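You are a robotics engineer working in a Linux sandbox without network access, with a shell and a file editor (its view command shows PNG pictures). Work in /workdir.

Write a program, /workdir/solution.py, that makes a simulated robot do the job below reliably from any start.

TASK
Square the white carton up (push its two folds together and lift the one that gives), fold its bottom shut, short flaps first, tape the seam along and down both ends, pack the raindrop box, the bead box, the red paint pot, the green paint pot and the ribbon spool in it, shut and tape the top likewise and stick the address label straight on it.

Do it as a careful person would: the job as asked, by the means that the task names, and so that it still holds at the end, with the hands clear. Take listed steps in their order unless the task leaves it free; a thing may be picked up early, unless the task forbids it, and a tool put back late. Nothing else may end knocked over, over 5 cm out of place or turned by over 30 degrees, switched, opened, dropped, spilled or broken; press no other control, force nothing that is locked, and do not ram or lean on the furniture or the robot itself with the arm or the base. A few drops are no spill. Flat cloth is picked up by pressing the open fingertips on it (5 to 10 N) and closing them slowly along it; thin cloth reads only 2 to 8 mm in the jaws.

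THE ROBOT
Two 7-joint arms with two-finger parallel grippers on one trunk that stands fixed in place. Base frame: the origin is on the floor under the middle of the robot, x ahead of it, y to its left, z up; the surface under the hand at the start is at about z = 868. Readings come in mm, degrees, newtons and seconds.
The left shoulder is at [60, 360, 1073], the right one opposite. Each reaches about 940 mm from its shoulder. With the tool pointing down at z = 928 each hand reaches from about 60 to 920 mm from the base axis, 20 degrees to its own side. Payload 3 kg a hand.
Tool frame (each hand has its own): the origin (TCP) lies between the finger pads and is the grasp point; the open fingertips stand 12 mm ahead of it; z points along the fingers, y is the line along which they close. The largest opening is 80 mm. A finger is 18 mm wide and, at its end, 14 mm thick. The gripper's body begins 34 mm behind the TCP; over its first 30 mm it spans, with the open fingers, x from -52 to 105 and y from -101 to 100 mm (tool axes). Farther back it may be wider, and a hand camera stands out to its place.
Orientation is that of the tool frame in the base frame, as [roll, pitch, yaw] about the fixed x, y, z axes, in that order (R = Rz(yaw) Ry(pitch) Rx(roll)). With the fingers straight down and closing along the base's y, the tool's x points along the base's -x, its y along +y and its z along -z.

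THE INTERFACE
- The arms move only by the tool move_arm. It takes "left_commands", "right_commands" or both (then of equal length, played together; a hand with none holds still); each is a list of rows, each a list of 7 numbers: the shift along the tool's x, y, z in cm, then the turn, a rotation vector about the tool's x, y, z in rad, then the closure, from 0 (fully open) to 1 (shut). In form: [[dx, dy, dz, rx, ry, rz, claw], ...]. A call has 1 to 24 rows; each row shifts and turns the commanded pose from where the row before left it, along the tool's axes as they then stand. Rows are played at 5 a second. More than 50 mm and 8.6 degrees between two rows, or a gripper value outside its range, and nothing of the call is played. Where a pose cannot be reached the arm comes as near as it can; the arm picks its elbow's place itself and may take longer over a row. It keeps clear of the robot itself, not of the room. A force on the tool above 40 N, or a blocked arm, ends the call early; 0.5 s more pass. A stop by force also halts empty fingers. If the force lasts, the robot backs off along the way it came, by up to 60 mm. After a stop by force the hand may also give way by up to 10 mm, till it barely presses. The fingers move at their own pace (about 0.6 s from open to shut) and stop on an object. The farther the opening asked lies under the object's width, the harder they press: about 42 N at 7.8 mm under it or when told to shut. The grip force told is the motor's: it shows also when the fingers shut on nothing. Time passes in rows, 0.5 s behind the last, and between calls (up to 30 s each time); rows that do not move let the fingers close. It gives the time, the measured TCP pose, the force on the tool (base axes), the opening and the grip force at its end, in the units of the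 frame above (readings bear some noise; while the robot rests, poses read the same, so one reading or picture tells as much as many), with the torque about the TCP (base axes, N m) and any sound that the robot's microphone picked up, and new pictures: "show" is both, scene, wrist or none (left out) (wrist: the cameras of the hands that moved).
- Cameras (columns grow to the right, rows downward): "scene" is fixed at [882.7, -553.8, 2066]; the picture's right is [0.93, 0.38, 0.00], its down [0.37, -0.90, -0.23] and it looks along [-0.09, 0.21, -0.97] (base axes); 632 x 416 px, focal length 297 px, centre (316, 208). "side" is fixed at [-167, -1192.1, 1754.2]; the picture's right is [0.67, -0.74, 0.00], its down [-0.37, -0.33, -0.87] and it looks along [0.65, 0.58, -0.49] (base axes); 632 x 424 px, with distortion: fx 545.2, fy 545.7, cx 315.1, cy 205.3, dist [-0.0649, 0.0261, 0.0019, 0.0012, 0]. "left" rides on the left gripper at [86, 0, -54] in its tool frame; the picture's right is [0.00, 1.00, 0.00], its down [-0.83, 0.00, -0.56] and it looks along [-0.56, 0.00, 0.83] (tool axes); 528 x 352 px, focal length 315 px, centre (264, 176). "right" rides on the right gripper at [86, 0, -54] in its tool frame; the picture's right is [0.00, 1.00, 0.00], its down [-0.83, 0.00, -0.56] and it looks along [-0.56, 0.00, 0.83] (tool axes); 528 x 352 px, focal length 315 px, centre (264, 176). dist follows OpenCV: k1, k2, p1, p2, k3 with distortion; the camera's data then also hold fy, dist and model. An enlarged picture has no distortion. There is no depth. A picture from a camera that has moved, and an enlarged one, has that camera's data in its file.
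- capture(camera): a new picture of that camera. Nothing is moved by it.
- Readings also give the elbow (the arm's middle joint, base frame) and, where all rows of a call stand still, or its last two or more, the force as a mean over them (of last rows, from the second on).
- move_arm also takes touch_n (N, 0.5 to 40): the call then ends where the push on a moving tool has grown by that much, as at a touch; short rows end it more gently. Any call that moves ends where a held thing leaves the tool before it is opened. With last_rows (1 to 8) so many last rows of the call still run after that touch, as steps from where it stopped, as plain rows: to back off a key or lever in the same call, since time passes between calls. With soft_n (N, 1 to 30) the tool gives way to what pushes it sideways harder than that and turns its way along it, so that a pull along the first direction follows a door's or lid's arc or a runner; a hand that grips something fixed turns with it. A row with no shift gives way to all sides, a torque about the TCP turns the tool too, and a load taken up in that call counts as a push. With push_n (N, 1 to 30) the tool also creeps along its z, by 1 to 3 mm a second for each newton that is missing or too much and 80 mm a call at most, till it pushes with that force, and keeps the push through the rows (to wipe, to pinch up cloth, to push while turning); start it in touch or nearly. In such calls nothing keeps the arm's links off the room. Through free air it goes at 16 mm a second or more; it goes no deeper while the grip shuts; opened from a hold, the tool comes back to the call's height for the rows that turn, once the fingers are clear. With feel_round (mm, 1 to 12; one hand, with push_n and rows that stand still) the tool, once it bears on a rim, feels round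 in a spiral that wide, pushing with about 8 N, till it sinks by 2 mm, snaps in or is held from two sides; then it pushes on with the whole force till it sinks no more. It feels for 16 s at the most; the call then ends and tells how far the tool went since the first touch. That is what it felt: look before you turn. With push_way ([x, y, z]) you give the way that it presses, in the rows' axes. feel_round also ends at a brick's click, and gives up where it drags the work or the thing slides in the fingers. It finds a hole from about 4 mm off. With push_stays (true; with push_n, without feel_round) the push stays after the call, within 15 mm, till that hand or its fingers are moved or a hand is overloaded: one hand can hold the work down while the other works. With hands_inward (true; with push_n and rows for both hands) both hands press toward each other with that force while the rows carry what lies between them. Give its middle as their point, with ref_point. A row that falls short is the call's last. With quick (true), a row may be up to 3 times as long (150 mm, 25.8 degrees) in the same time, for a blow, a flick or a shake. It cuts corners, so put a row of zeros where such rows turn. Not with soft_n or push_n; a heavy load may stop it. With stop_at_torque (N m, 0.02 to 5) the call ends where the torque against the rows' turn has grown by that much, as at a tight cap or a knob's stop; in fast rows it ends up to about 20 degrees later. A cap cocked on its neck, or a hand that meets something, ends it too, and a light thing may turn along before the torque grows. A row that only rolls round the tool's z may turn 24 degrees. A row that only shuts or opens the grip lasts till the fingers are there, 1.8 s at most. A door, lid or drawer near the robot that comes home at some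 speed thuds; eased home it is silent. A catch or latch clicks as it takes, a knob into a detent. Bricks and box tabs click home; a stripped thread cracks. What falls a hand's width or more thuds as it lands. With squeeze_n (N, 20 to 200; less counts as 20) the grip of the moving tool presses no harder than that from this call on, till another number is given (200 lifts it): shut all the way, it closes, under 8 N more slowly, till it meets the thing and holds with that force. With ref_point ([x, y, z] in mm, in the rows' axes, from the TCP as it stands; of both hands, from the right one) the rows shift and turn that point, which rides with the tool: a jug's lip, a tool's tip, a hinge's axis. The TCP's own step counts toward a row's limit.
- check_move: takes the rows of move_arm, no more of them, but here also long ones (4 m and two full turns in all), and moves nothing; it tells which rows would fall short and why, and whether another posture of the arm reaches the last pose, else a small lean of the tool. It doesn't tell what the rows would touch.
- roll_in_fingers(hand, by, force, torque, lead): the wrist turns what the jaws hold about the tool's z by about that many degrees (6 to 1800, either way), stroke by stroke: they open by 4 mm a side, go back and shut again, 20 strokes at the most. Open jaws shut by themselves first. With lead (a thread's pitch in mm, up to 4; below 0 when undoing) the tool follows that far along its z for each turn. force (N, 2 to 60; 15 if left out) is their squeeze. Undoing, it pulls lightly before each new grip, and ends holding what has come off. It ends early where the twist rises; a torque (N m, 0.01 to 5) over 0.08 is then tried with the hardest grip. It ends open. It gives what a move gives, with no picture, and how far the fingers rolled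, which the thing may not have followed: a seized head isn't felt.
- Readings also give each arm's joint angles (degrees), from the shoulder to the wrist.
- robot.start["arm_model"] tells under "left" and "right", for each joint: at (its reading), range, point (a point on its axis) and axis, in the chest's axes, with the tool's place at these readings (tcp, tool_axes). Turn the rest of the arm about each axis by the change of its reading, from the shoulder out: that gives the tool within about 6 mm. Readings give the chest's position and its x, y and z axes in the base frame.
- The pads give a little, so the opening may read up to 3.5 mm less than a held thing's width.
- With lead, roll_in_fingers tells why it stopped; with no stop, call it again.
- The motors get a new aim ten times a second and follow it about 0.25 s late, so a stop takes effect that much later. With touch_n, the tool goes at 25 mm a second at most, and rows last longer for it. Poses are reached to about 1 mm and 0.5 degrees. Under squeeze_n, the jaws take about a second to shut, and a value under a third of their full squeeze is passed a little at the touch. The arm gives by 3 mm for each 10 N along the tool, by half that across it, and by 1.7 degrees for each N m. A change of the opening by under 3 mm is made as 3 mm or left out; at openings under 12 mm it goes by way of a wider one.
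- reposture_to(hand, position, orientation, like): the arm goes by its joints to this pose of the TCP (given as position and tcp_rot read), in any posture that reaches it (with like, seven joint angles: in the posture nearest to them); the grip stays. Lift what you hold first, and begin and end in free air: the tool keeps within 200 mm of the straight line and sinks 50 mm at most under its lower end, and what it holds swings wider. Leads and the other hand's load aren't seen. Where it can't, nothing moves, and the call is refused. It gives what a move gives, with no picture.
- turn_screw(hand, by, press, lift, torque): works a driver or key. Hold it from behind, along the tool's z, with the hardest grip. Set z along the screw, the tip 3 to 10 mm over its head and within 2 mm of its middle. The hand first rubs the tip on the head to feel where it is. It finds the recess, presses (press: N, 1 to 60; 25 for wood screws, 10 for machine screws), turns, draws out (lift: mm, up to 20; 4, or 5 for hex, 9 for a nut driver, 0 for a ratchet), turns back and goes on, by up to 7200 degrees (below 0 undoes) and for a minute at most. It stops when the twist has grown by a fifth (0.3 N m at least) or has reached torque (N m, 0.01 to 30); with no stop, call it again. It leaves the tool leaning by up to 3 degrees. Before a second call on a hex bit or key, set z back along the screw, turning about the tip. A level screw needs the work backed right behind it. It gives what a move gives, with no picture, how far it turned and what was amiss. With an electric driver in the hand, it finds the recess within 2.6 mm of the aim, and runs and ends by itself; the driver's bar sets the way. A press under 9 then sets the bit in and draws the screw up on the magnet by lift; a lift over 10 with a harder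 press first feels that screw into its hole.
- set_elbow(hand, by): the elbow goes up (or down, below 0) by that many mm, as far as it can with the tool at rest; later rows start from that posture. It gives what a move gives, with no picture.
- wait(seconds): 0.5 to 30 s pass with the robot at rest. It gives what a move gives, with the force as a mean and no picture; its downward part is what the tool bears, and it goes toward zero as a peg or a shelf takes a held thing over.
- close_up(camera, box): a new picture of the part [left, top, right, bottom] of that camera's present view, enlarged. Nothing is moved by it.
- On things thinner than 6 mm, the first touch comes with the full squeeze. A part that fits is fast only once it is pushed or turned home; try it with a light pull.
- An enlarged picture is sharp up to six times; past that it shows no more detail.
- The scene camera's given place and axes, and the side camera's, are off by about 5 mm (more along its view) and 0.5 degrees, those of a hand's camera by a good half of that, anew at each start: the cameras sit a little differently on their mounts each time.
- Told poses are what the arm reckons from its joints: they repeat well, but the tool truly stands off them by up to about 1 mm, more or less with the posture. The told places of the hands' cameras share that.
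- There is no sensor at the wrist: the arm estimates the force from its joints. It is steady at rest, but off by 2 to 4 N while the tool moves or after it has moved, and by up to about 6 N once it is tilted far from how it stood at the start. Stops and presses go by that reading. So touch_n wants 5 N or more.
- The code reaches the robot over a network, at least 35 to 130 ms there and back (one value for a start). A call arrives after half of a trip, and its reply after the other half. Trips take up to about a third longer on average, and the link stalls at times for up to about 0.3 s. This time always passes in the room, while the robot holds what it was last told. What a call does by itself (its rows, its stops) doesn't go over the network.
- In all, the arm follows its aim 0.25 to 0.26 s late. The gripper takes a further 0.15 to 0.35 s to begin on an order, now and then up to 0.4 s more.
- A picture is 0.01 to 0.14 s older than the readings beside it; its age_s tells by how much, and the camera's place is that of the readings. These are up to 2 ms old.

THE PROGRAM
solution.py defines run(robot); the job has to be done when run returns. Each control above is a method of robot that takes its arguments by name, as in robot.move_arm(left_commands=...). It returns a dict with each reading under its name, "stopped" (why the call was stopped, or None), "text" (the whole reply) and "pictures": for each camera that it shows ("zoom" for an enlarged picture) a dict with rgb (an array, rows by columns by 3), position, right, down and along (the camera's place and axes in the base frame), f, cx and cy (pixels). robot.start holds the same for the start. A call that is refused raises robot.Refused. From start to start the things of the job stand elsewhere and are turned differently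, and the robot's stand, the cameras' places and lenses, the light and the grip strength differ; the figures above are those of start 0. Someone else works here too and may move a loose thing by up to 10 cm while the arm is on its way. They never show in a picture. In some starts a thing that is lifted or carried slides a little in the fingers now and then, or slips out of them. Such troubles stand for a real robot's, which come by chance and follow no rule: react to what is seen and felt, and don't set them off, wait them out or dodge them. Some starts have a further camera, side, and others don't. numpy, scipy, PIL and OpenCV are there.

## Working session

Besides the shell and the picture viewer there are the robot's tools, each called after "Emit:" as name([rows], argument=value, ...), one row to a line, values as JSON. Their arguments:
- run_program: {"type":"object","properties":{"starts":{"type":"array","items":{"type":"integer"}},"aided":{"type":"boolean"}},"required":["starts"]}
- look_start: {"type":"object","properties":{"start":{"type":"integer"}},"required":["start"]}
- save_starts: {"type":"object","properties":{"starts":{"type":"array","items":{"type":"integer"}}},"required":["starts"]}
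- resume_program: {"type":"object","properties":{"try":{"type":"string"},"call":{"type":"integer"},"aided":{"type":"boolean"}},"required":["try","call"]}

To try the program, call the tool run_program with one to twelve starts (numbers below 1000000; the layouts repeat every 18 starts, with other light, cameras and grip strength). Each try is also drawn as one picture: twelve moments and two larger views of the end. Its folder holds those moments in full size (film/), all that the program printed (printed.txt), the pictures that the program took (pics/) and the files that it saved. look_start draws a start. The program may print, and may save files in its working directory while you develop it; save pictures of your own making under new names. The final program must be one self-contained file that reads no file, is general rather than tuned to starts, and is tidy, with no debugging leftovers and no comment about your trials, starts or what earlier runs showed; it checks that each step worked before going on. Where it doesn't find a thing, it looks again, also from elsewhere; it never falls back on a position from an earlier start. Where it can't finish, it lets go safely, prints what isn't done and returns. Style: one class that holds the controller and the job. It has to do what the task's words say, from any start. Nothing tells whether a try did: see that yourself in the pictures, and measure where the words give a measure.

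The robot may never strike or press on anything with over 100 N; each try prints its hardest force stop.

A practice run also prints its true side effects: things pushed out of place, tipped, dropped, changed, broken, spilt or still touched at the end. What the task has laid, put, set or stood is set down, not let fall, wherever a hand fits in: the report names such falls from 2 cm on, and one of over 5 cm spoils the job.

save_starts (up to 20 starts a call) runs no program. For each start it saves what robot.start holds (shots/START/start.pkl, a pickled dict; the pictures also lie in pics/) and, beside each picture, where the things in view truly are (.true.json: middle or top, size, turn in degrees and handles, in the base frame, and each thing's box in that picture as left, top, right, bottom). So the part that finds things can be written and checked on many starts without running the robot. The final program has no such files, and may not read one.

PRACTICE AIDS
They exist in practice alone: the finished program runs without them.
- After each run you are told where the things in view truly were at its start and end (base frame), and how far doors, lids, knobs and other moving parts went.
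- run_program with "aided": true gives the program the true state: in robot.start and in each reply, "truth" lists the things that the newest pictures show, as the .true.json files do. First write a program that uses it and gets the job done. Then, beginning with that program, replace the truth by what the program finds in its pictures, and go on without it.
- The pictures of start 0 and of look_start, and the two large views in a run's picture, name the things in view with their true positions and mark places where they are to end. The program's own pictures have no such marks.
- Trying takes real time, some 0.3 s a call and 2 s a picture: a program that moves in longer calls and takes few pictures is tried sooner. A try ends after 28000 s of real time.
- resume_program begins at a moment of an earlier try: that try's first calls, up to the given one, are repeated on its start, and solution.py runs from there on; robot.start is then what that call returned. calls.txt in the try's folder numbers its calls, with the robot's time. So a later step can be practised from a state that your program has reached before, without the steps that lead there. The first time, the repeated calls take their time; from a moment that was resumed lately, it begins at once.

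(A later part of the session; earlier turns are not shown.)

```bash
cd /workdir/dev; ls; wc -l *.py; cat head.py
```

```text
G
L
S
T
aid.bak
aid.py
b.py
e1.py
e10.py
e11.py
e12.py
e13.py
e14.py
e15.py
e16.py
e17.py
e18.py
e19.py
e2.py
e3.py
e4.py
e5.py
e6.py
e7.py
e8.py
e9.py
gs.py
gs2.py
gun.py
gunmeas.py
handview.py
head.py
job.py
job2.py
kin.py
lib.py
maps.py
mk.sh
ov.py
see.py
sheet.py
st.py
stages.py
v1.py
v2.py
v3.py
v4.py
w1.py
w1b.py
w2.py
   100 aid.py
     9 b.py
    12 e1.py
    14 e10.py
    23 e11.py
    15 e12.py
    18 e13.py
    22 e14.py
    21 e15.py
    30 e16.py
    25 e17.py
    24 e18.py
    16 e19.py
    19 e2.py
    11 e3.py
    32 e4.py
     5 e5.py
     8 e6.py
    24 e7.py
     9 e8.py
    20 e9.py
    29 gs.py
    20 gs2.py
    11 gun.py
    23 gunmeas.py
    15 handview.py
   349 head.py
   527 job.py
    88 job2.py
    56 kin.py
   146 lib.py
    17 maps.py
    26 ov.py
   222 see.py
    12 sheet.py
    13 st.py
    22 stages.py
    44 v1.py
    14 v2.py
    36 v3.py
    13 v4.py
    17 w1.py
    12 w1b.py
    16 w2.py
  2185 total
"""Makes up a flat carton, packs five things in it, tapes it shut and labels it.

Lengths are in mm, angles in degrees, forces in N, all in the robot's base frame unless
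they go through `at`, which takes the standing carton's frame: origin on the bench under
its middle, x along the seam away from the robot, y to the left, z up.
"""
import contextlib
import itertools
import math
from types import SimpleNamespace

import cv2
import numpy as np
from scipy import ndimage, optimize
from scipy.spatial.transform import Rotation

X, Y, Z = np.eye(3)


def vec(*values):
    return np.array(values, float)


def norm(v):
    return float(np.linalg.norm(v))


def turn(axis, degrees):
    return Rotation.from_rotvec(axis * math.radians(degrees)).as_matrix()


def sincos(degrees):
    return math.sin(math.radians(degrees)), math.cos(math.radians(degrees))


def wrap(degrees, period=360):
    return (degrees + period / 2) % period - period / 2


def frame(z, x):
    """Tool orientation with the fingers along z and the camera on the side of x."""
    return np.column_stack([x, np.cross(z, x), z])


def down(yaw=0):
    """Fingers straight down; at yaw 0 the camera is on the robot's side."""
    return turn(Z, yaw) @ frame(-Z, -X)


def outline(middle, yaw, x0, x1, y0, y1):
    """Corners, seen from above, of a rectangle that is given in a turned frame."""
    corners = np.array([[x0, y0], [x1, y0], [x1, y1], [x0, y1]], float)
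    return corners @ turn(Z, yaw)[:2, :2].T + middle[:2]


def gap(a, b):
    """Room between two rectangles; below zero where they overlap."""
    sides = np.array([a[1] - a[0], a[3] - a[0], b[1] - b[0], b[3] - b[0]])
    sides /= np.linalg.norm(sides, axis=1, keepdims=True)
    pa, pb = a @ sides.T, b @ sides.T
    return float(np.maximum(pa.min(0) - pb.max(0), pb.min(0) - pa.max(0)).max())


def block(middle, yaw, box, z0, z1):
    """Corners of a block that stands on `outline(middle, yaw, *box)`."""
    return np.array([(*corner, z) for corner in outline(middle, yaw, *box) for z in (z0, z1)])


def drum(middle, radius, z0, z1):
    return np.array([(*(middle[:2] + radius * vec(*sincos(angle))), z)
                     for angle in range(0, 360, 18) for z in (z0, z1)])


def project(view, points):
    seen = (points - view.eye) @ view.axes.T
    return seen[..., :2] / np.maximum(seen[..., 2:], 20) * view.focus + view.centre


def sample(view, image, points):
    """The image's values at a grid of points; zero outside it."""
    where = project(view, points).astype(np.float32)
    return cv2.remap(image, where[..., 0], where[..., 1], cv2.INTER_LINEAR)


def shade(view, colour):
    """From 0 to 1, how much each pixel has that colour."""
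    red, blue, light = view.red, view.blue, view.light
    margins = {
        "white": lambda: (blue - red + 0.42, 0.25 - blue + red, 0.25 - abs(red), (light + 1.2) / 3),
        "paper": lambda: (blue - red + 0.42, 0.25 - blue + red, 0.25 - abs(red), (light + 0.3) / 3),
        "dark": lambda: (blue - red + 0.42, 0.25 - abs(red), (-0.55 - light) / 3),
        "wood": lambda: (red - 0.1, 0.45 - red, -0.15 - blue, (light + 0.9) / 3),
        "tape": lambda: (red - 0.2, -0.2 - blue),
        "blue": lambda: (blue - red - 0.45,),
        "green": lambda: (-0.1 - red, -0.15 - blue),
        "pink": lambda: (red - 0.2, blue - 0.04 * red, (light + 0.9) / 3),
        "red": lambda: (red - 0.62 + 0.25 * light, blue + 0.5 * red, 0.04 * red - blue, (light + 1.2) / 3),
        "orange": lambda: (2 * (red - np.clip(0.39 - 0.35 * light, 0.3, 0.5)), -0.65 * red - blue,
                           blue + 1.8 * red, (light + 1) / 3)}[colour]()
    return np.clip(0.5 + 8 * np.minimum.reduce(margins), 0, 1) * view.free


def cover(views, scores, solids):
    """Sum and mean of the scores under the silhouettes of convex solids."""
    total, area = 0, 1
    for view, score in zip(views, scores):
        mask = np.zeros(score.shape, np.uint8)
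        for solid in solids:
            cv2.fillConvexPoly(mask, cv2.convexHull((project(view, solid) * 16).astype(np.int32)), 1, shift=4)
        mask[FINGER_ROW:] = 0
        count = cv2.countNonZero(mask)
        total, area = total + cv2.mean(score, mask)[0] * count, area + count
    return total, total / area


def share(views, colour, solids):
    """How much of the solids' silhouettes has that colour."""
    return cover(views, [shade(view, colour) for view in views], solids)[1]


def fit(views, colours, shape, guesses, steps):
    """Parameters that lay the silhouettes of `shape` over the colours, given with their weights."""
    scores = [np.minimum(sum(weight * shade(view, colour) for colour, weight in colours.items()), 2) - 1
              for view in views]

    def misfit(params):
        return -cover(views, scores, shape(params))[0]

    best = min((vec(*guess) for guess in guesses), key=misfit)
    for scale in (1, 0.5, 0.15):
        simplex = best + np.vstack([np.zeros(len(best)), np.diag(steps) * scale])
        best = optimize.minimize(misfit, best, method="Nelder-Mead", options={
            "initial_simplex": simplex, "xatol": 0.1, "fatol": 1, "maxfev": 60 * len(best), "adaptive": True}).x
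    return best


BENCH = 868.0
HANDS = ("left", "right")
SIDE = {"left": 1, "right": -1}
SHOULDER = {"left": vec(60, 360, 1073), "right": vec(60, -360, 1073)}
POSTURE = [-12.0, -38.0, -4.0, 131.0, -3.0, 87.0, -16.0]    # joint angles of a parked arm
TIP = 12                # from the TCP to the fingertips
CAMERA = vec(86, 0, -54)                # a hand's camera in its tool frame
CAMERA_PITCH = 34                       # how far it looks across the fingers
PAD_CORNER = vec(3, 39.5, 14)           # what it sees of an open finger's black pad
FINGER_ROW = 254                        # below this row the fingers are in its picture

HALF_LONG, HALF_WIDE = 118.5, 103.5     # the squared carton's outer faces from its middle
SHORT_HINGE, LONG_HINGE = 116.7, 101.7  # the flaps' hinges from its middle
FLAP = 100
FLAP_GRIP = 65                          # from a flap's hinge to the TCP, with the palm on its edge
TOP_UPTURNED, TOP_UPRIGHT = 192, 93.8   # height of the long flaps' hinges
FLOOR = 7.5                             # height of the upright carton's inside
LOWEST = 32                             # any lower over it, the wrist would bear on the flaps
PINCH = 157                             # height at which the lying tube is pinched
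TURN_PINCH = 70                         # and the carton, from its bottom, to turn it over
OPEN, SPLAYED, AJAR = (0, 0, 0, 0), (-17, -17, 0, 0), (47, 47)     # flap angles, long ones first
FLAT = (-146, 146, -315, 115)           # the flat carton about its front wall's middle

GUN_GRIP = vec(-40, -17, 1)             # gun's frame: x to its nose, y to its roll's side
GUN_HAND = turn(Y, 15) @ down()         # leaning to the nose keeps both carton ends in reach
GUN_ROLLER = vec(142, -48, 0)
GUN_ROLL = vec(37, 11, 0)
GUN_TOE = vec(147, -54, -29)
ROLLER = 12             # its radius
ROLLING = 9             # the force on it
TAPE_END = 58           # how far the tape runs down each end
LABEL_PLACE = 51        # from the seam to the label's middle
LABEL_HEIGHT = 75       # on its feeder
LABEL, FEEDER = (-60, 60, -46, 46), (-37, 83, -60, 60)      # both about the label's middle

COLOURS = {"raindrop box": "blue", "bead box": "orange", "red paint pot": "red",
           "green paint pot": "green", "ribbon spool": "pink"}
# name: (width, length, height, round)
THINGS = {"raindrop box": (50, 80, 32, False), "bead box": (45, 60, 35, False),
          "red paint pot": (40, 40, 45, True), "green paint pot": (40, 40, 45, True),
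          "ribbon spool": (48, 48, 26, True)}
# The hand fits only into the carton's middle, so the spool rides on the raindrop box.
# name: (TCP in the carton, its yaw, height under the thing, grasp's turn on it, its shift along it)
PACKED = {"raindrop box": ((0, -42), -90, 0, 0, 14), "bead box": ((0, 42), 90, 0, 90, 13),
          "red paint pot": ((24, 9), 45, 0, 0, 0), "green paint pot": ((-24, 9), 135, 0, 0, 0),
          "ribbon spool": ((0, -42), -90, 32, 0, 0)}


def spare(hand, p, along=-Z):
    """How much farther the arm could stretch with its TCP at p and its fingers along that way."""
    wrist = p - 207 * along - SHOULDER[hand]
    ahead = float(wrist @ along)
    return 715 - math.hypot(ahead, norm(wrist - ahead * along) - 88)


class Stuck(Exception):
    """A step did not work and the job cannot go on."""


class Packer:
    def __init__(self, robot):
        self.robot = robot
        self.reply = robot.start
        self.aim = {hand: self.pose(hand) for hand in HANDS}
        self.opening = {hand: self.width(hand) for hand in HANDS}
        self.heard = ""
        self.mount = {hand: np.zeros(3) for hand in HANDS}      # the cameras' offsets
        self.wood = {hand: vec(190, 146, 94) for hand in HANDS}  # the bench's colour in them
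        self.edge = None        # x of the bench's front edge
        self.flat = None        # places are (point, yaw)
        self.gun = None
        self.label = None
        self.things = {}        # those still on the bench
        self.squaring = None    # where the carton is squared up, taped and packed
        self.station = None
        self.packing = None
        self.carton = None
        self.top = None         # height of its long flaps' hinges
        self.flaps = OPEN       # angles of the flaps that stand up
        self.skew = 0           # how far it is out of square

    # ------------------------------------------------------------------ moving

    def pose(self, hand):
        angles = self.reply[hand + "_tcp_rot"]
        return (vec(*self.reply[hand + "_position"]),
                Rotation.from_euler("xyz", angles, degrees=True).as_matrix())

    def force(self, hand):
        return vec(*self.reply[hand + "_ft_force"])

    def width(self, hand):
        return self.reply[hand + "_gripper_width"]

    def rows(self, ways, mm, deg):
        """Cuts way points (position, orientation, opening; None keeps) into rows."""
        now = {hand: (*self.aim[hand], self.opening[hand]) for hand in ways}
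        rows = {hand: [] for hand in ways}
        ends = {hand: [] for hand in ways}
        for i in range(max(map(len, ways.values()))):
            legs = {}
            for hand, way in ways.items():
                asked = tuple(way[min(i, len(way) - 1)]) + (None, None)
                goal = tuple(old if new is None else new for old, new in zip(now[hand], asked))
                twist = Rotation.from_matrix(now[hand][1].T @ goal[1]).as_rotvec()
                legs[hand] = goal, goal[0] - now[hand][0], twist
            count = max(max(math.ceil(norm(shift) / mm - 1e-6), 1,
                            math.ceil(math.degrees(norm(twist)) / deg - 1e-6))
                        for _, shift, twist in legs.values())
            for hand, (goal, shift, twist) in legs.items():
                p, R, _ = now[hand]
                for _ in range(count):
                    step = R.T @ shift / count / 10
                    rows[hand].append([*map(float, step), *map(float, twist / count),
                                       float(np.clip(1 - goal[2] / 80, 0, 1))])
                    p, R = p + shift / count, R @ Rotation.from_rotvec(twist / count).as_matrix()
                    ends[hand].append((p, R, goal[2]))
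                now[hand] = goal
        return rows, ends

    def move(self, mm=40, deg=8, options=None, **ways):
        """Leads one hand or both through way points; tells whether they got there."""
        rows, ends = self.rows(ways, mm, deg)
        count = len(next(iter(rows.values())))
        for first in range(0, count, 24):
            commands = {hand + "_commands": rows[hand][first:first + 24] for hand in ways}
            self.reply = self.robot.move_arm(**commands, **(options or {}))
            self.heard += self.reply.get("heard") or ""
            failed = bool(self.reply["stopped"]) or "short by" in self.reply["text"]
            for hand in ways:
                p, R, self.opening[hand] = ends[hand][min(first + 24, count) - 1]
                self.aim[hand] = self.pose(hand) if failed else (p, R)
            if failed:
                return False
        return True

    def must(self, mm=40, deg=8, **ways):
        if not self.move(mm, deg, **ways):
            raise Stuck(self.reply["stopped"] or "a place is out of reach")

    def shift(self, mm=40, **steps):
        self.must(mm, **{hand: [(self.aim[hand][0] + step,)] for hand, step in steps.items()})

    def settle(self, *hands):
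        """In free air: takes the measured poses as the commanded ones."""
        for hand in hands:
            self.aim[hand] = self.pose(hand)

    def jaws(self, hand, opening):
        self.must(**{hand: [(None, None, opening)] * 4})

    def feel(self, hand, way, newtons, limit, step=1.5):
        """Creeps along `way` till the push has grown by `newtons`; tells how far it went."""
        before, gone = self.force(hand), 0
        while gone < limit:
            self.shift(**{hand: way * step})
            gone += step
            if (before - self.force(hand)) @ way >= newtons:
                return gone
        return None

    def heading(self, hand):
        """Yaw of a hand that points down, unwound by the wrist's last joint."""
        p, R = self.aim[hand]
        arm = p - SHOULDER[hand]
        wound = math.degrees(math.atan2(arm[1], arm[0]))
        wound += SIDE[hand] * self.reply[hand + "_joint angles"][6]
        return wound + wrap(math.degrees(math.atan2(-R[0, 1], R[1, 1])) - wound)

    def unwound(self, hand, p, yaw):
        """The same yaw within the wrist's range at p, and the room left to its ends."""
        arm = p - SHOULDER[hand]
        middle = math.degrees(math.atan2(arm[1], arm[0])) - SIDE[hand] * 45
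        return middle + wrap(yaw - middle), 164 - abs(wrap(yaw - middle))

    def swing(self, hand, p, yaw, opening=None):
        """Way points to p, with the fingers down, turning the way that the wrist can."""
        start, first = self.aim[hand][0], self.heading(hand)
        last = self.unwound(hand, p, yaw)[0]
        parts = max(1, math.ceil(abs(last - first) / 75))
        return [(start + (p - start) * k / parts, down(first + (last - first) * k / parts), opening)
                for k in range(1, parts + 1)]

    def in_reach(self, hand, p):
        """p, or a point nearer the shoulder that the hand reaches with its fingers down."""
        back = (SHOULDER[hand] - p) * vec(1, 1, 0)
        return next(q for q in (p + back * k for k in np.arange(0, 1, 0.01)) if spare(hand, q) > 8)

    def park(self, *hands):
        """Takes hands that are clear of things up and aside, into a plain posture."""
        homes = {hand: vec(380, 480 * SIDE[hand], 1230) for hand in hands}
        homes = {hand: home for hand, home in homes.items() if norm(self.aim[hand][0] - home) > 5}
        for hand in homes:
            if self.aim[hand][0][2] < 1150:
                self.move(**{hand: [(vec(*self.aim[hand][0][:2], 1160),)]})
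        if homes:
            self.move(mm=48, **{hand: self.swing(hand, home, 0) for hand, home in homes.items()})
        for hand, home in homes.items():
            if np.abs(vec(*self.reply[hand + "_joint angles"]) - POSTURE).max() > 15:
                with contextlib.suppress(self.robot.Refused):
                    self.reply = self.robot.reposture_to(
                        hand=hand, position=home.tolist(), orientation=[180.0, 0.0, 180.0], like=POSTURE)
                self.settle(hand)

    def at(self, x, y, z, R=None, opening=None, back=0):
        """Way point in the carton's frame, z from the long flaps' hinges."""
        middle, yaw = self.carton
        M = turn(Z, yaw)
        p = vec(middle[0], middle[1], BENCH + self.top) + M @ vec(x, y, z)
        if R is None:
            return p
        return p - back * (M @ R)[:, 2], M @ R, opening
```

```bash
cd /workdir/dev; cat job.py
```

```text
    # ---------------------------------------------------------------- planning

    def feeder_outline(self):
        return outline(*self.label, -60, 82, -61, 61)

    def thing_outline(self, name):
        width, length = THINGS[name][:2]
        return outline(*self.things[name], -length / 2, length / 2, -width / 2, width / 2)

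    def choose_places(self):
        """Where the carton is squared up, taped and packed, clear of the rest and in reach."""
        feeder = self.feeder_outline()
        roll = self.gun[0] + turn(Z, self.gun[1]) @ GUN_ROLL
        behind_gun = outline(vec(self.edge + 385, roll[1]), 0, 0, 200, -300, 150)

        def station(x, y):
            """Turned so that the right arm is neither folded up at one end nor stretched at the other."""
            return vec(x, y, BENCH), 10 + (580 - x) / 10 + (y + 190) / 25

        def room(place):
            middle, yaw = place
            body = outline(middle, yaw, -HALF_LONG, HALF_LONG, -HALF_WIDE, HALF_WIDE)
            return min(body[:, 0].min() - self.edge + 10,
                       gap(body, feeder) - 20,
                       gap(outline(middle, yaw, 0, 200, -35, 35), feeder) - 10,
                       gap(outline(middle, yaw, 100, 260, -280, 0), behind_gun),
                       body[:, 1].min() - roll[1] - 260,
                       spare("left", middle + turn(Z, yaw) @ vec(40, LONG_HINGE, 300)) - 10,
                       middle[0] - 520, 652 - middle[0], 25) - abs(middle[1] + 200) / 50

        self.station = max((station(x, y) for x in range(510, 670, 4) for y in range(-290, -60, 5)), key=room)
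        y = self.station[0][1]

        def rightmost(x, z, least):
            """The farthest place to the right, from `least` on, that the left hand has in reach."""
            return next(y for y in np.arange(least, 300, 5) if spare("left", vec(x, y, BENCH + z)) > 15)

        x = self.edge + 112
        self.packing = vec(x, rightmost(x + 43, 245, y), BENCH), 90
        x = self.edge + 100
        self.squaring = vec(x, rightmost(x, 190, roll[1] + 142 - FLAT[2] + 135) - 135, BENCH), 0

    # ------------------------------------------------------------ small things

    def hand_room(self, p, yaw, opening, obstacles):
        """Room round a hand that points down with its TCP at p; obstacles: (outline, top)."""
        reach = opening / 2
        parts = [((-9, 9, reach, reach + 15), -TIP), ((-9, 9, -reach - 15, -reach), -TIP),
                 ((-11, 11, -reach - 26, reach + 26), 14), ((-20, 20, -101, 101), 34),
                 ((20, 52, -17, 17), 43), ((-110, -20, -13, 13), 48), ((-50, 50, -50, 50), 105)]
        return min([gap(outline(p, yaw, *box), shape) for box, height in parts
                    for shape, top in obstacles if top + 3 > p[2] + height], default=99)

    def obstacles(self, but=None):
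        found = [(outline(*self.label, *box), BENCH + LABEL_HEIGHT + 2) for box in (FEEDER, LABEL)]
        found += [(self.thing_outline(name), BENCH + THINGS[name][2])
                  for name in self.things if name != but]
        if self.carton is not None:
            found.append((outline(*self.carton, -HALF_LONG, HALF_LONG, -HALF_WIDE, HALF_WIDE),
                          BENCH + 200))
        return found

    def grasp(self, name, by, packing):
        """TCP, yaw and the thing's width between the jaws, with the hand turned `by` on it."""
        width, length, height, is_round = THINGS[name]
        middle, lie = self.things[name]
        under, _, off_centre = PACKED[name][2:] if packing else (LOWEST, 0, 0)
        p = middle - turn(Z, lie + by) @ X * off_centre
        p[2] = BENCH + max(height - 9, 17, LOWEST - under)
        return p, lie + by, width if is_round or by % 180 == 0 else length

    def choose_grasp(self, name, hands, packing):
        """The roomiest grasp: its room, the hand and its turn on the thing."""
        width, length, _, is_round = THINGS[name]
        obstacles = self.obstacles(but=name)

        def rated(hand, by):
            p, yaw, span = self.grasp(name, by, packing)
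            room = self.hand_room(p, yaw, span + 16, obstacles)
            return min(room, 14) + self.comfort(hand, p, yaw) - (0 if span == width else 5), room, hand, by

        turns = range(PACKED[name][3] if packing else 0, 360, 10 if is_round else 180 if packing or length > 70 else 90)
        return max(rated(hand, by) for hand in hands for by in turns)[1:]

    def comfort(self, hand, p, yaw):
        """Falls as a hand that points down nears the end of its reach or of the free bench."""
        leftmost = outline(p, yaw, -110, 52, -101, 101)[:, 1].max()
        return (min(spare(hand, p + 110 * Z) - 10, 0) / 2 + min(self.unwound(hand, p, yaw)[1] - 40, 0) / 3
                - max(leftmost - 380, 0) / 10 - abs(wrap(yaw)) / 200 - norm(p - SHOULDER[hand]) / 200)

    def drag(self, hand, start, yaw, end, end_yaw, opening):
        """Slides a thing along the bench under the fingertips, which bear on its top at `start`."""
        self.must(**{hand: self.swing(hand, start + 120 * Z, yaw, opening) + [(start + (TIP + 6) * Z,)]})
        if self.feel(hand, -Z, 8, 16, step=1) is not None:
            self.must(mm=10, deg=2, **{hand: [(vec(end[0], end[1], self.aim[hand][0][2]), down(end_yaw))]})
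        self.shift(**{hand: 100 * Z})

    def drag_clear(self, name, hands, packing):
        """Slides a thing to where the hand has room to grip it."""
        (middle, lie), obstacles = self.things[name], self.obstacles(but=name)

        def worth(step):
            gaps = []
            for part in (0.5, 1):
                self.things[name] = middle + part * step, lie
                gaps += [gap(self.thing_outline(name), shape) for shape, _ in obstacles]
            return (min(self.choose_grasp(name, hands, packing)[0], 14) + 2 * min(*gaps, 10) - norm(step) / 50
                    + min(middle[0] + step[0] - self.edge - 55, 0))

        step = max((turn(Z, way) @ X * far for way in range(0, 360, 30) for far in (30, 55, 80)), key=worth)
        self.things[name] = middle + step, lie
        top = middle + THINGS[name][2] * Z
        _, hand, yaw = max((min(self.hand_room(p + 4 * Z, yaw, 8, obstacles) for p in (top, top + step)) / 4
                            + self.comfort(hand, top, yaw), hand, yaw) for hand in hands for yaw in range(0, 360, 15))
        self.drag(hand, top, yaw, top + step, yaw, 8)

    def take(self, name, hands, clear, packing=False):
        """Picks a thing up to the height `clear`; tells the hand, the TCP's height on it and its width."""
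        for _ in range(8):
            room, hand, by = self.choose_grasp(name, hands, packing)
            self.park(*(other for other in HANDS if other != hand))
            p, yaw, span = self.grasp(name, by, packing)
            above = self.in_reach(hand, vec(p[0], p[1], clear))
            self.move(**{hand: self.swing(hand, above, yaw, span + 16) + [(p + 80 * Z,)] * 3})
            (middle, lie), found = self.things[name], self.see_thing(name, [self.view(hand)], self.around(name, 120))
            if found:
                self.things[name] = found[0], 0 if THINGS[name][3] else lie + wrap(found[1] - lie, 180)
            if found and norm(found[0] - middle) < 15 and abs(self.things[name][1] - lie) < 15:
                self.settle(hand)
                if room < 3:
                    self.drag_clear(name, (hand,), packing)
                else:
                    p, yaw, _ = self.grasp(name, by, packing)
                    self.move(**{hand: [(p + 55 * Z, down(yaw))]})
                    if self.move(mm=12, options={"touch_n": 12}, **{hand: [(p,)]}):
                        self.jaws(hand, span - 9)
                        self.move(mm=20, **{hand: [(p + 90 * Z,), (above,)]})
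                        if abs(self.width(hand) - span) < 6:
                            return hand, p[2] - BENCH, span
                        self.move(**{hand: [(p + 90 * Z,)]})
                        self.move(mm=12, options={"touch_n": 6}, **{hand: [(p,)]})
                        self.jaws(hand, 80)
            self.move(**{hand: [(vec(*self.aim[hand][0][:2], p[2] + 90),), (above,)]})
            if not found:
                self.find_thing(name, hand)
        raise Stuck(f"could not pick up the {name}")

    def set_down(self, hand, p, span):
        """Lowers what the hand holds to p, or till it bears, and lets go."""
        self.must(mm=20, **{hand: [(p + 14 * Z,)]})
        self.feel(hand, -Z, 3, 15, step=2.5)
        self.jaws(hand, min(span + 10, 80))

    def free_spot(self, name, hand, span, zones):
        """Where, and with which yaw, a hand can leave a thing for the left one to pick up again."""
        obstacles = self.obstacles(but=name)
        length = sum(THINGS[name][:2]) - span

        def worth(place):
            p, yaw = vec(place[0], place[1], BENCH + 20), place[2]
            shape = outline(p, yaw, -length / 2, length / 2, -span / 2, span / 2)
            return (min(min(gap(shape, other) for other, _ in obstacles), 40)
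                    + 2 * min(self.hand_room(p, yaw, span + 16, obstacles), 15) + 4 * self.comfort(hand, p, yaw)
                    + 5 * min(spare("left", p + 215 * Z) - 10, 0) + 5 * min(gap(shape, zones[0]) - 10, 0)
                    - 25 * (min(gap(shape, zone) for zone in zones) < 8) - abs(place[1] - 150) / 50)

        x, y, yaw = max(itertools.product(np.arange(55, 300, 20) + self.edge, range(-100, 340, 20), (0, 90, 180, -90)),
                        key=worth)
        return vec(x, y, BENCH), yaw

    def clear_bench(self):
        """Moves the things that lie where the carton is to be worked on, or out of reach."""
        zones = [outline(*self.flat, -160, 160, -330, 130), outline(*self.squaring, -170, 170, -340, 165),
                 outline(*self.station, -175, 230, -200, 175), outline(*self.packing, -140, 175, -125, 125),
                 outline(vec(self.edge + 120, self.station[0][1]), 0, -170, 170, -170, 170)]
        for name in sorted(self.things, key=lambda n: -self.things[n][0][1]):
            for _ in range(3):
                if (min(gap(self.thing_outline(name), zone) for zone in zones) > 0
                        and spare("left", self.things[name][0] + 135 * Z) > 5):
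                    break
                hand, height, span = self.take(name, HANDS, BENCH + 125)
                spot, yaw = self.free_spot(name, hand, span, zones)
                self.must(**{hand: self.swing(hand, spot + 125 * Z, yaw)})
                self.set_down(hand, spot + height * Z, span)
                self.shift(**{hand: 100 * Z})
                self.things[name] = spot, yaw + (0 if span == THINGS[name][0] else 90)
        self.park(*HANDS)

    # ------------------------------------------------------------- squaring up

    def slide_flat(self):
        """Slides the flat carton under the fingertips to where both hands reach its folds."""
        goal = self.squaring[0]
        for _ in range(5):
            self.find_flat()
            middle, yaw = self.flat
            if norm((middle - goal)[:2]) < 12 and abs(yaw) < 2.5:
                return
            spot = vec(0, -100, 16)
            self.drag("right", middle + turn(Z, yaw) @ spot, yaw, goal + spot, 0, 80)
            self.flat = goal, 0
        raise Stuck("could not slide the flat carton into place")

    def square_up(self):
        """Pushes the folds together, lifts the right one, and takes the tube between the hands."""
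        middle, yaw = self.flat
        M = turn(Z, yaw)

        def at(y, z, R=None, opening=None):
            return vec(middle[0], middle[1], BENCH) + M @ vec(0, y, z), None if R is None else M @ R, opening

        straddle = turn(X, 10) @ down()
        self.must(left=self.swing("left", at(FLAT[3] + 20, 130)[0], yaw - 90, 40))
        self.must(right=self.swing("right", at(FLAT[2] + 26, 130)[0], yaw, 80))
        self.must(mm=20, left=[at(FLAT[3] + 20, 60), at(FLAT[3] + 20, 15.5)],
                  right=[at(FLAT[2] + 26, 60, straddle), at(FLAT[2] + 26, 23.2)])
        if not self.squeeze(M @ Y, 24, 32):
            raise Stuck("the flat carton's folds were not felt")
        touch = {hand: (M.T @ (self.pose(hand)[0] - middle))[1] for hand in HANDS}
        give = {hand: (M.T @ (self.aim[hand][0] - middle))[1] - touch[hand] for hand in HANDS}

        def lift(*angles):
            """From 64 degrees on the wall bears on the left hand's housing, which goes along."""
            ways = {"left": [], "right": []}
            for angle in angles:
                s, c = sincos(angle)
                share = np.interp(angle, (10, 20, 50, 70), (1, 0.6, 0.3, 0.1))
                lean = np.interp(angle, (10, 55), (0, 10))
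                along = 76 * (vec(*sincos(max(angle, 64))) - sincos(64))
                ways["left"].append(at(touch["left"] + share * give["left"] + lean * 0.3 - along[1],
                                       15.5 + lean * 0.4 + along[0], turn(X, -lean) @ down(-90)))
                ways["right"].append(at(touch["right"] + share * give["right"] + 200 * (1 - c),
                                        16 + 200 * s - min(angle / 20, 2)))
            self.must(mm=8, **ways)

        lift(5, 10)
        lift(20, 30, 40, 50)
        lift(60, 70)
        lift(80, 86)
        if self.feel("right", -Z, 6, 14, step=1) is None:
            raise Stuck("the carton did not come up")
        wall = touch["right"] - 37 + 190
        far = wall + 2 * HALF_LONG
        self.must(mm=10, left=[at(far + 65, 40)])
        self.must(left=[at(far + 110, 190, down(-90)), at(far + 125, 190, down(), 62),
                        at(far + 50, PINCH, frame(-Y, -X))])
        self.must(mm=8, left=[at(far + TIP + 1, PINCH)])

        def swung(tilt, opening, z):
            """The right hand turns level while its outer finger keeps the wall up."""
            R = turn(X, tilt) @ down()
            corner = R @ vec(0, -opening / 2, TIP)
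            return at(wall - 1 - corner[1] - max(tilt - 90, 0) / 4, z - corner[2], R, opening)

        self.must(mm=8, deg=5, right=[swung(*pose) for pose in (
            (25, 70, 191), (45, 45, 190), (70, 28, 190), (97, 28, 190), (97, 14, 188), (97, 0, 186),
            (97, 0, 186), (90, 0, 186), (90, 20, 167), (90, 40, 147), (90, 62, PINCH - 31), (90, 62, PINCH - 31))])
        if not self.squeeze(M @ Y, 7, 14):
            raise Stuck("the squared carton was not felt between the hands")

    def squeeze(self, across, newtons, limit):
        """Brings the hands together till they press with that force."""
        def push():
            return (self.force("left") - self.force("right")) @ across / 2

        before, gone = push(), 0
        while gone < limit:
            missing = newtons - (push() - before)
            if missing <= 0:
                return True
            step = float(np.clip(missing * 0.16, 0.5, 2))
            self.shift(left=-across * step, right=across * step)
            gone += step
        return False

    def carry(self, middle, yaw, roll, tilt=0, mm=25):
        """Moves what is pinched between the hands; at roll 0 their cameras are on top."""
        half = self.pinch_half
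        ways = {}
        for hand in HANDS:
            R = turn(Z, yaw) @ turn(Y, roll) @ frame(-SIDE[hand] * Y, Z) @ turn(Y, -tilt)
            tip = middle + turn(Z, yaw) @ Y * SIDE[hand] * (half + 9 * abs(sincos(tilt)[0]))
            ways[hand] = [(tip - TIP * R[:, 2], R)]
        self.must(mm=mm, deg=6, **ways)

    def pinch_middle(self):
        tips = [self.aim[hand][0] + TIP * self.aim[hand][1][:, 2] for hand in HANDS]
        return (tips[0] + tips[1]) / 2, norm(tips[0] - tips[1]) / 2

    def lower_pinched(self, across):
        """Sets what is pinched down on the bench and draws the hands back."""
        before = self.force("left")[2] + self.force("right")[2]
        for _ in range(14):
            self.shift(left=-1.5 * Z, right=-1.5 * Z)
            if self.force("left")[2] + self.force("right")[2] - before > 5:
                break
        self.shift(mm=3, left=9 * across, right=-9 * across)
        self.shift(left=50 * across + 30 * Z, right=-50 * across + 30 * Z)

    def stand_up(self):
        """Stands the tube on its top flaps, and bends it past square once so that it stays."""
        middle, self.pinch_half = self.pinch_middle()
        goal = vec(self.edge + 120, self.station[0][1], BENCH)
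        held = goal + vec(PINCH - HALF_WIDE, 0, 146 + 9)
        self.carry(vec(middle[0], middle[1], held[2] + 110), self.flat[1], -90)
        self.carry(held + 110 * Z, 0, 0)
        self.carry(held, 0, 0)
        bends = [sincos(angle) for angle in (10, 20, 30, 40, 30, 20, 10, 0)]
        self.must(mm=15, **{hand: [(self.aim[hand][0] + SHORT_HINGE * vec((side - 1) * s, side * (c - 1), 0),)
                                   for s, c in bends] for hand, side in SIDE.items()})
        self.lower_pinched(Y)
        self.carton, self.top = (goal, 90), TOP_UPTURNED

    def flap_grip(self, hand, splay=0, skew=0, lift=0, back=0):
        """Way point for jaws round that hand's long flap, bent outward by `splay`."""
        side = SIDE[hand]
        (s, c), (ahead, aside) = sincos(splay), sincos(skew)
        return self.at(side * (55 - LONG_HINGE * ahead), side * (LONG_HINGE * aside + FLAP_GRIP * s),
                       FLAP_GRIP * c + lift, turn(X, -side * splay) @ down(-90 - 90 * side), back=back)

    def grip_flaps(self):
        """Takes both long flaps. The palms bear on their edges first, so that the carton stays."""
        splay, skew = -self.flaps[0], self.skew
        for hand in HANDS:
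            above = self.flap_grip(hand, splay, skew, back=68)
            self.must(**{hand: self.swing(hand, above[0], self.carton[1] - 90 - 90 * SIDE[hand], 44) + [above]})
            self.must(mm=15, **{hand: [self.flap_grip(hand, splay, skew, back=4)]})
        if all(self.feel(hand, self.aim[hand][1][:, 2], 3, 10) for hand in HANDS):
            self.must(**{hand: [(None, None, 0)] * 5 for hand in HANDS})
        return all(1.5 < self.width(hand) < 8 for hand in HANDS)

    def let_go_flaps(self):
        self.must(**{hand: [(None, None, 44)] * 4 for hand in HANDS})
        for hand in HANDS[::-1]:
            self.shift(**{hand: -75 * self.aim[hand][1][:, 2]})
            self.park(hand)

    def place_carton(self, place, flaps):
        """Carries the open carton there by its long flaps, squares it, and bends them as asked."""
        for _ in range(4):
            self.find_carton()
            (middle, yaw), splay = self.carton, -self.flaps[0]
            if (norm(middle - place[0]) < 12 and abs(yaw - place[1]) < 5 and abs(self.skew) < 5
                    and self.flaps == flaps):
                return
            if self.grip_flaps():
                ways = {hand: [self.flap_grip(hand, splay, self.skew, 12)] for hand in HANDS}
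                for k in np.linspace(0, 1, 10)[1:]:
                    self.carton = middle + (place[0] - middle) * k ** 2, yaw + (place[1] - yaw) * k
                    for hand in HANDS:
                        ways[hand].append(self.flap_grip(hand, splay, self.skew * (1 - k), 12))
                self.must(mm=15, deg=4, **ways)
                if self.top == TOP_UPTURNED and self.flaps == OPEN:
                    self.train_creases()
                self.must(mm=4, **{hand: [self.flap_grip(hand, splay, lift=-1)] for hand in HANDS})
                if self.flaps != flaps:
                    self.must(deg=7, **{hand: [self.flap_grip(hand, angle, lift=-1) for angle in (13, 26, 40, 28, 17)]
                                        for hand in HANDS})
                    self.flaps = flaps
            self.let_go_flaps()
        raise Stuck("could not set the carton square in its place")

    def train_creases(self):
        """Folds the tube nearly flat the other way, after which it springs back to square."""
        poses = [(splay, 0) for splay in (9, 18, 26)] + [(26, skew) for skew in range(16, 81, 16)]
        self.must(mm=15, deg=5, **{hand: [self.flap_grip(hand, *pose, 12) for pose in poses + poses[-2::-1] + [(0, 0)]]
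                                   for hand in HANDS})

    # ----------------------------------------------------------------- folding

    def on_long_flap(self, hand, angle, x, radius=72, off=0, tilt=None):
        """Way point for shut fingers on the outside of that hand's long flap."""
        side = SIDE[hand]
        s, c = sincos(angle)
        R = turn(X, -side * (90 - (np.clip(angle, 10, 55) if tilt is None else tilt))) @ down()
        return self.at(x, side * (LONG_HINGE - radius * s + (4 + off) * c),
                       radius * c + (4 + off) * s, R, 0, back=TIP)

    def fold_short_flaps(self):
        """Bears on each short flap's edge, so that the carton stays, and leads it in; holds both."""
        R = turn(X, 20) @ down(-90)

        self.must(right=self.swing("right", self.at(-90, -90, 145), self.carton[1] - 90, 0))
        for end in (-1, 1):
            def on_edge(angle, lift):
                """The hand leans back to reach the far flap while that is upright."""
                s, c = sincos(angle)
                lean = turn(Y, min(angle - 45, 0) / 4 if end > 0 else 0)
                return self.at(end * (SHORT_HINGE + 4 - (FLAP + 2) * s), 0, FLAP * c + lift, lean @ R, 0, back=TIP)

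            self.must(mm=25, right=[on_edge(0, 20), on_edge(0, 3)])
            gone = self.feel("right", -Z, 3, 9, step=1)
            if gone is None:
                raise Stuck("a short flap was not felt")
            self.must(mm=9, right=[on_edge(angle, 3 - gone) for angle in (10, 20, 30, 45, 60, 75, 90, 103)])
            self.must(mm=20, right=[on_edge(angle, lift) for angle, lift in ((80, 0), (60, 0), (45, 5), (45, 50))])
        self.must(right=[self.at(0, 0, 115, R, 80, back=TIP)] * 3 + [self.at(0, 0, 80, R, back=TIP)])
        self.must(mm=8, right=[self.at(0, 0, 40, R, back=TIP), self.at(0, 0, 10, R, 56, back=TIP),
                               self.at(0, 2, 0, turn(X, 28) @ down(-90), back=TIP)])

    def fold_long_flaps(self):
        """Folds the left long flap over the short ones while they are held, then the right."""
        def flap(hand, angles, **how):
            return [self.on_long_flap(hand, angle, -60 if hand == "left" else 20, **how) for angle in angles]

        start = flap("left", [-20], off=50)[0]
        self.must(left=[(start[0] + 130 * Z, start[1], 0), start] + flap("left", [-20], off=10))
        self.press(left=flap("left", (0, 15, 30, 45, 60)))
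        R = turn(X, 28) @ down(-90)
        self.must(mm=15, right=[self.at(0, -30, 70, R), self.at(0, -50, 160, R, 0)])
        self.press(left=flap("left", (75, 90)))
        start = flap("right", [-20], off=50)[0]
        self.must(right=[self.at(0, -200, 170, turn(X, 28) @ down()), (start[0] + 60 * Z, start[1])]
                  + flap("right", [-20], off=10))
        self.press(right=flap("right", (0, 20, 40, 60, 75, 90), radius=60))
        self.must(mm=10, left=flap("left", (75, 60)) + flap("left", [40], off=80),
                  right=flap("right", (75, 60), radius=60) + flap("right", [40], off=80))
        self.flaps = AJAR

    def press(self, **ways):
        """Goes through way points one by one and gives up where a flap resists."""
        (hand, way), = ways.items()
        before = self.force(hand)
        for point in way:
            self.must(mm=8, **{hand: [point]})
            if norm(self.force(hand) - before) > 22:
                raise Stuck("a flap is jammed")

    # ------------------------------------------------------------------ taping

    def hold_flaps(self):
        """The left hand presses both long flaps flat at the seam's near end."""
        R = turn(Y, -30) @ down()
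        self.must(left=[self.at(-85, 0, 130, R, 80, back=TIP)] * 3 + [self.at(-85, 0, 82, R, 80, back=TIP)])
        self.must(mm=8, left=[self.at(-85, 0, z, R, opening, back=TIP)
                              for z, opening in ((60, 75), (40, 56), (20, 46), (8, 44), (0.5, 44))])

    def take_gun(self):
        for _ in range(3):
            self.find_gun()
            middle, yaw = self.gun
            p = middle + turn(Z, yaw) @ GUN_GRIP
            self.must(right=self.swing("right", p + 110 * Z, yaw, 52) + [(p + 45 * Z, turn(Z, yaw) @ GUN_HAND)])
            if self.move(mm=15, options={"touch_n": 10}, right=[(p,)]):
                self.jaws("right", 0)
                if abs(self.width("right") - 22) < 3:
                    self.must(mm=25, deg=5, right=self.gun_tipping())
                    return
                self.jaws("right", 52)
            self.shift(right=120 * Z)
            self.settle("right")
        raise Stuck("could not pick up the tape gun")

    def gun_tipping(self):
        """Way from lying to nearly upright with the nose on the bench; level, it would sag in the jaws."""
        middle, yaw = self.gun
        start, end = middle + turn(Z, yaw) @ GUN_GRIP, vec(self.edge + 20, self.station[0][1] - 300, 0)
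        way = []
        for k in np.linspace(0, 1, 9):
            G = turn(Z, yaw + (-5 - yaw) * k) @ turn(Y, 45 * k) @ turn(X, 60 * k)
            p = start + (end - start) * k
            p[2] = BENCH + (G @ (GUN_GRIP - GUN_TOE))[2]
            way.append((p, G @ GUN_HAND))
        return way

    def put_gun_back(self):
        self.must(mm=25, deg=5, right=[self.roller_at(-200, -20, 70, y=-150), self.roller_at(-90, -20, 45, y=-270)]
                  + self.gun_tipping()[::-1])
        self.jaws("right", 52)
        self.shift(right=120 * Z)

    def roller_at(self, x, z, slope, y=0):
        """Way point that puts the gun's roller there; at slope 90 its nose points down.

        Beside the carton the gun is turned to the right, or its handle would meet the forearm."""
        s, c = sincos(slope)
        nose, roll = vec(c, 0, -s), vec(s, 0, c)
        G = turn(Z, (self.carton[1] + 5) * y / 270) @ np.column_stack([nose, roll, np.cross(nose, roll)])
        return self.at(*(vec(x, y, z) + G @ (GUN_GRIP - GUN_ROLLER)), G @ GUN_HAND, 0)

    def roll_on_end(self, end, first, last, slope):
        """Rolls along an end wall. The gun twists in the jaws, so pressing takes a growing lead."""
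        lead = float(np.interp(self.reply["right_grip_force"], (22, 42), (24, 16))) * (1 if end > 0 else 0.7)
        face = HALF_LONG + ROLLER
        self.must(mm=8, right=[self.roller_at(end * (face - 0.35 * lead), first, slope),
                               self.roller_at(end * (face - lead), last, slope)])

    def roll_on_top(self, stops, z, free):
        """Rolls along the seam with an even force; tells the roller's last height."""
        for x in stops:
            self.must(mm=10, right=[self.roller_at(x, z, 86)])
            z += 0.2 * float(np.clip(self.force("right")[2] - free[2] - ROLLING, -6, 6))
        return z

    def roll_tape(self, holding):
        """Up the far end, along the seam, down the near end, and off; tells whether in one piece."""
        far, near = HALF_LONG + ROLLER, -HALF_LONG - ROLLER
        self.must(mm=25, deg=5, right=[self.roller_at(-20, -20, 45, y=-270), self.roller_at(70, 30, 65, y=-150),
                                       self.roller_at(far + 10, 26, 72)])
        self.must(mm=20, right=[self.roller_at(far + 10, 0, 78), self.roller_at(far + 10, -TAPE_END, 84),
                                self.roller_at(far + 5, -TAPE_END, 90)])
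        free = self.force("right")
        self.heard = ""
        self.roll_on_end(1, -TAPE_END, 0, 92)
        if "rip" not in self.heard:
            raise Stuck("the tape does not stick")
        self.heard = ""
        self.must(mm=8, right=[self.roller_at(far, 2, 90), self.roller_at(far - 3, 20, 86),
                               self.roller_at(HALF_LONG - 11, 20, 86)])
        gone = self.feel("right", -Z, ROLLING - 2, 16, step=1)
        if gone is None:
            raise Stuck("the tape gun did not meet the carton's top")
        z = self.roll_on_top((HALF_LONG - 16, 85, 55, 20, -20), 20 - gone, free)
        if holding:
            self.shift(left=15 * Z)
            self.must(left=[self.at(-90, 100, 50, turn(Y, -30) @ down(), 0),
                            self.on_long_flap("left", 90, 0, 30, off=20, tilt=45),
                            self.on_long_flap("left", 90, 0, 30, off=4, tilt=45)])
            self.feel("left", -Z, 18, 14)
        z = self.roll_on_top((-24, -55, -85, -HALF_LONG + 10), z, free)
        self.must(mm=10, deg=6, right=[self.roller_at(-HALF_LONG, z + 6, 86), self.roller_at(near + 3, z + 6, 40),
                                       self.roller_at(near - 5, 8, 30), self.roller_at(near - 4, -4, 27)])
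        whole = "snap" not in self.heard
        self.roll_on_end(-1, -6, -TAPE_END, 27)
        self.must(mm=6, deg=4, right=[self.roller_at(near - 4, -TAPE_END, 30), self.roller_at(near - 5, -TAPE_END, 50)])
        self.must(mm=20, right=[self.roller_at(near - 105, -TAPE_END + 15, 78)])
        return whole
```

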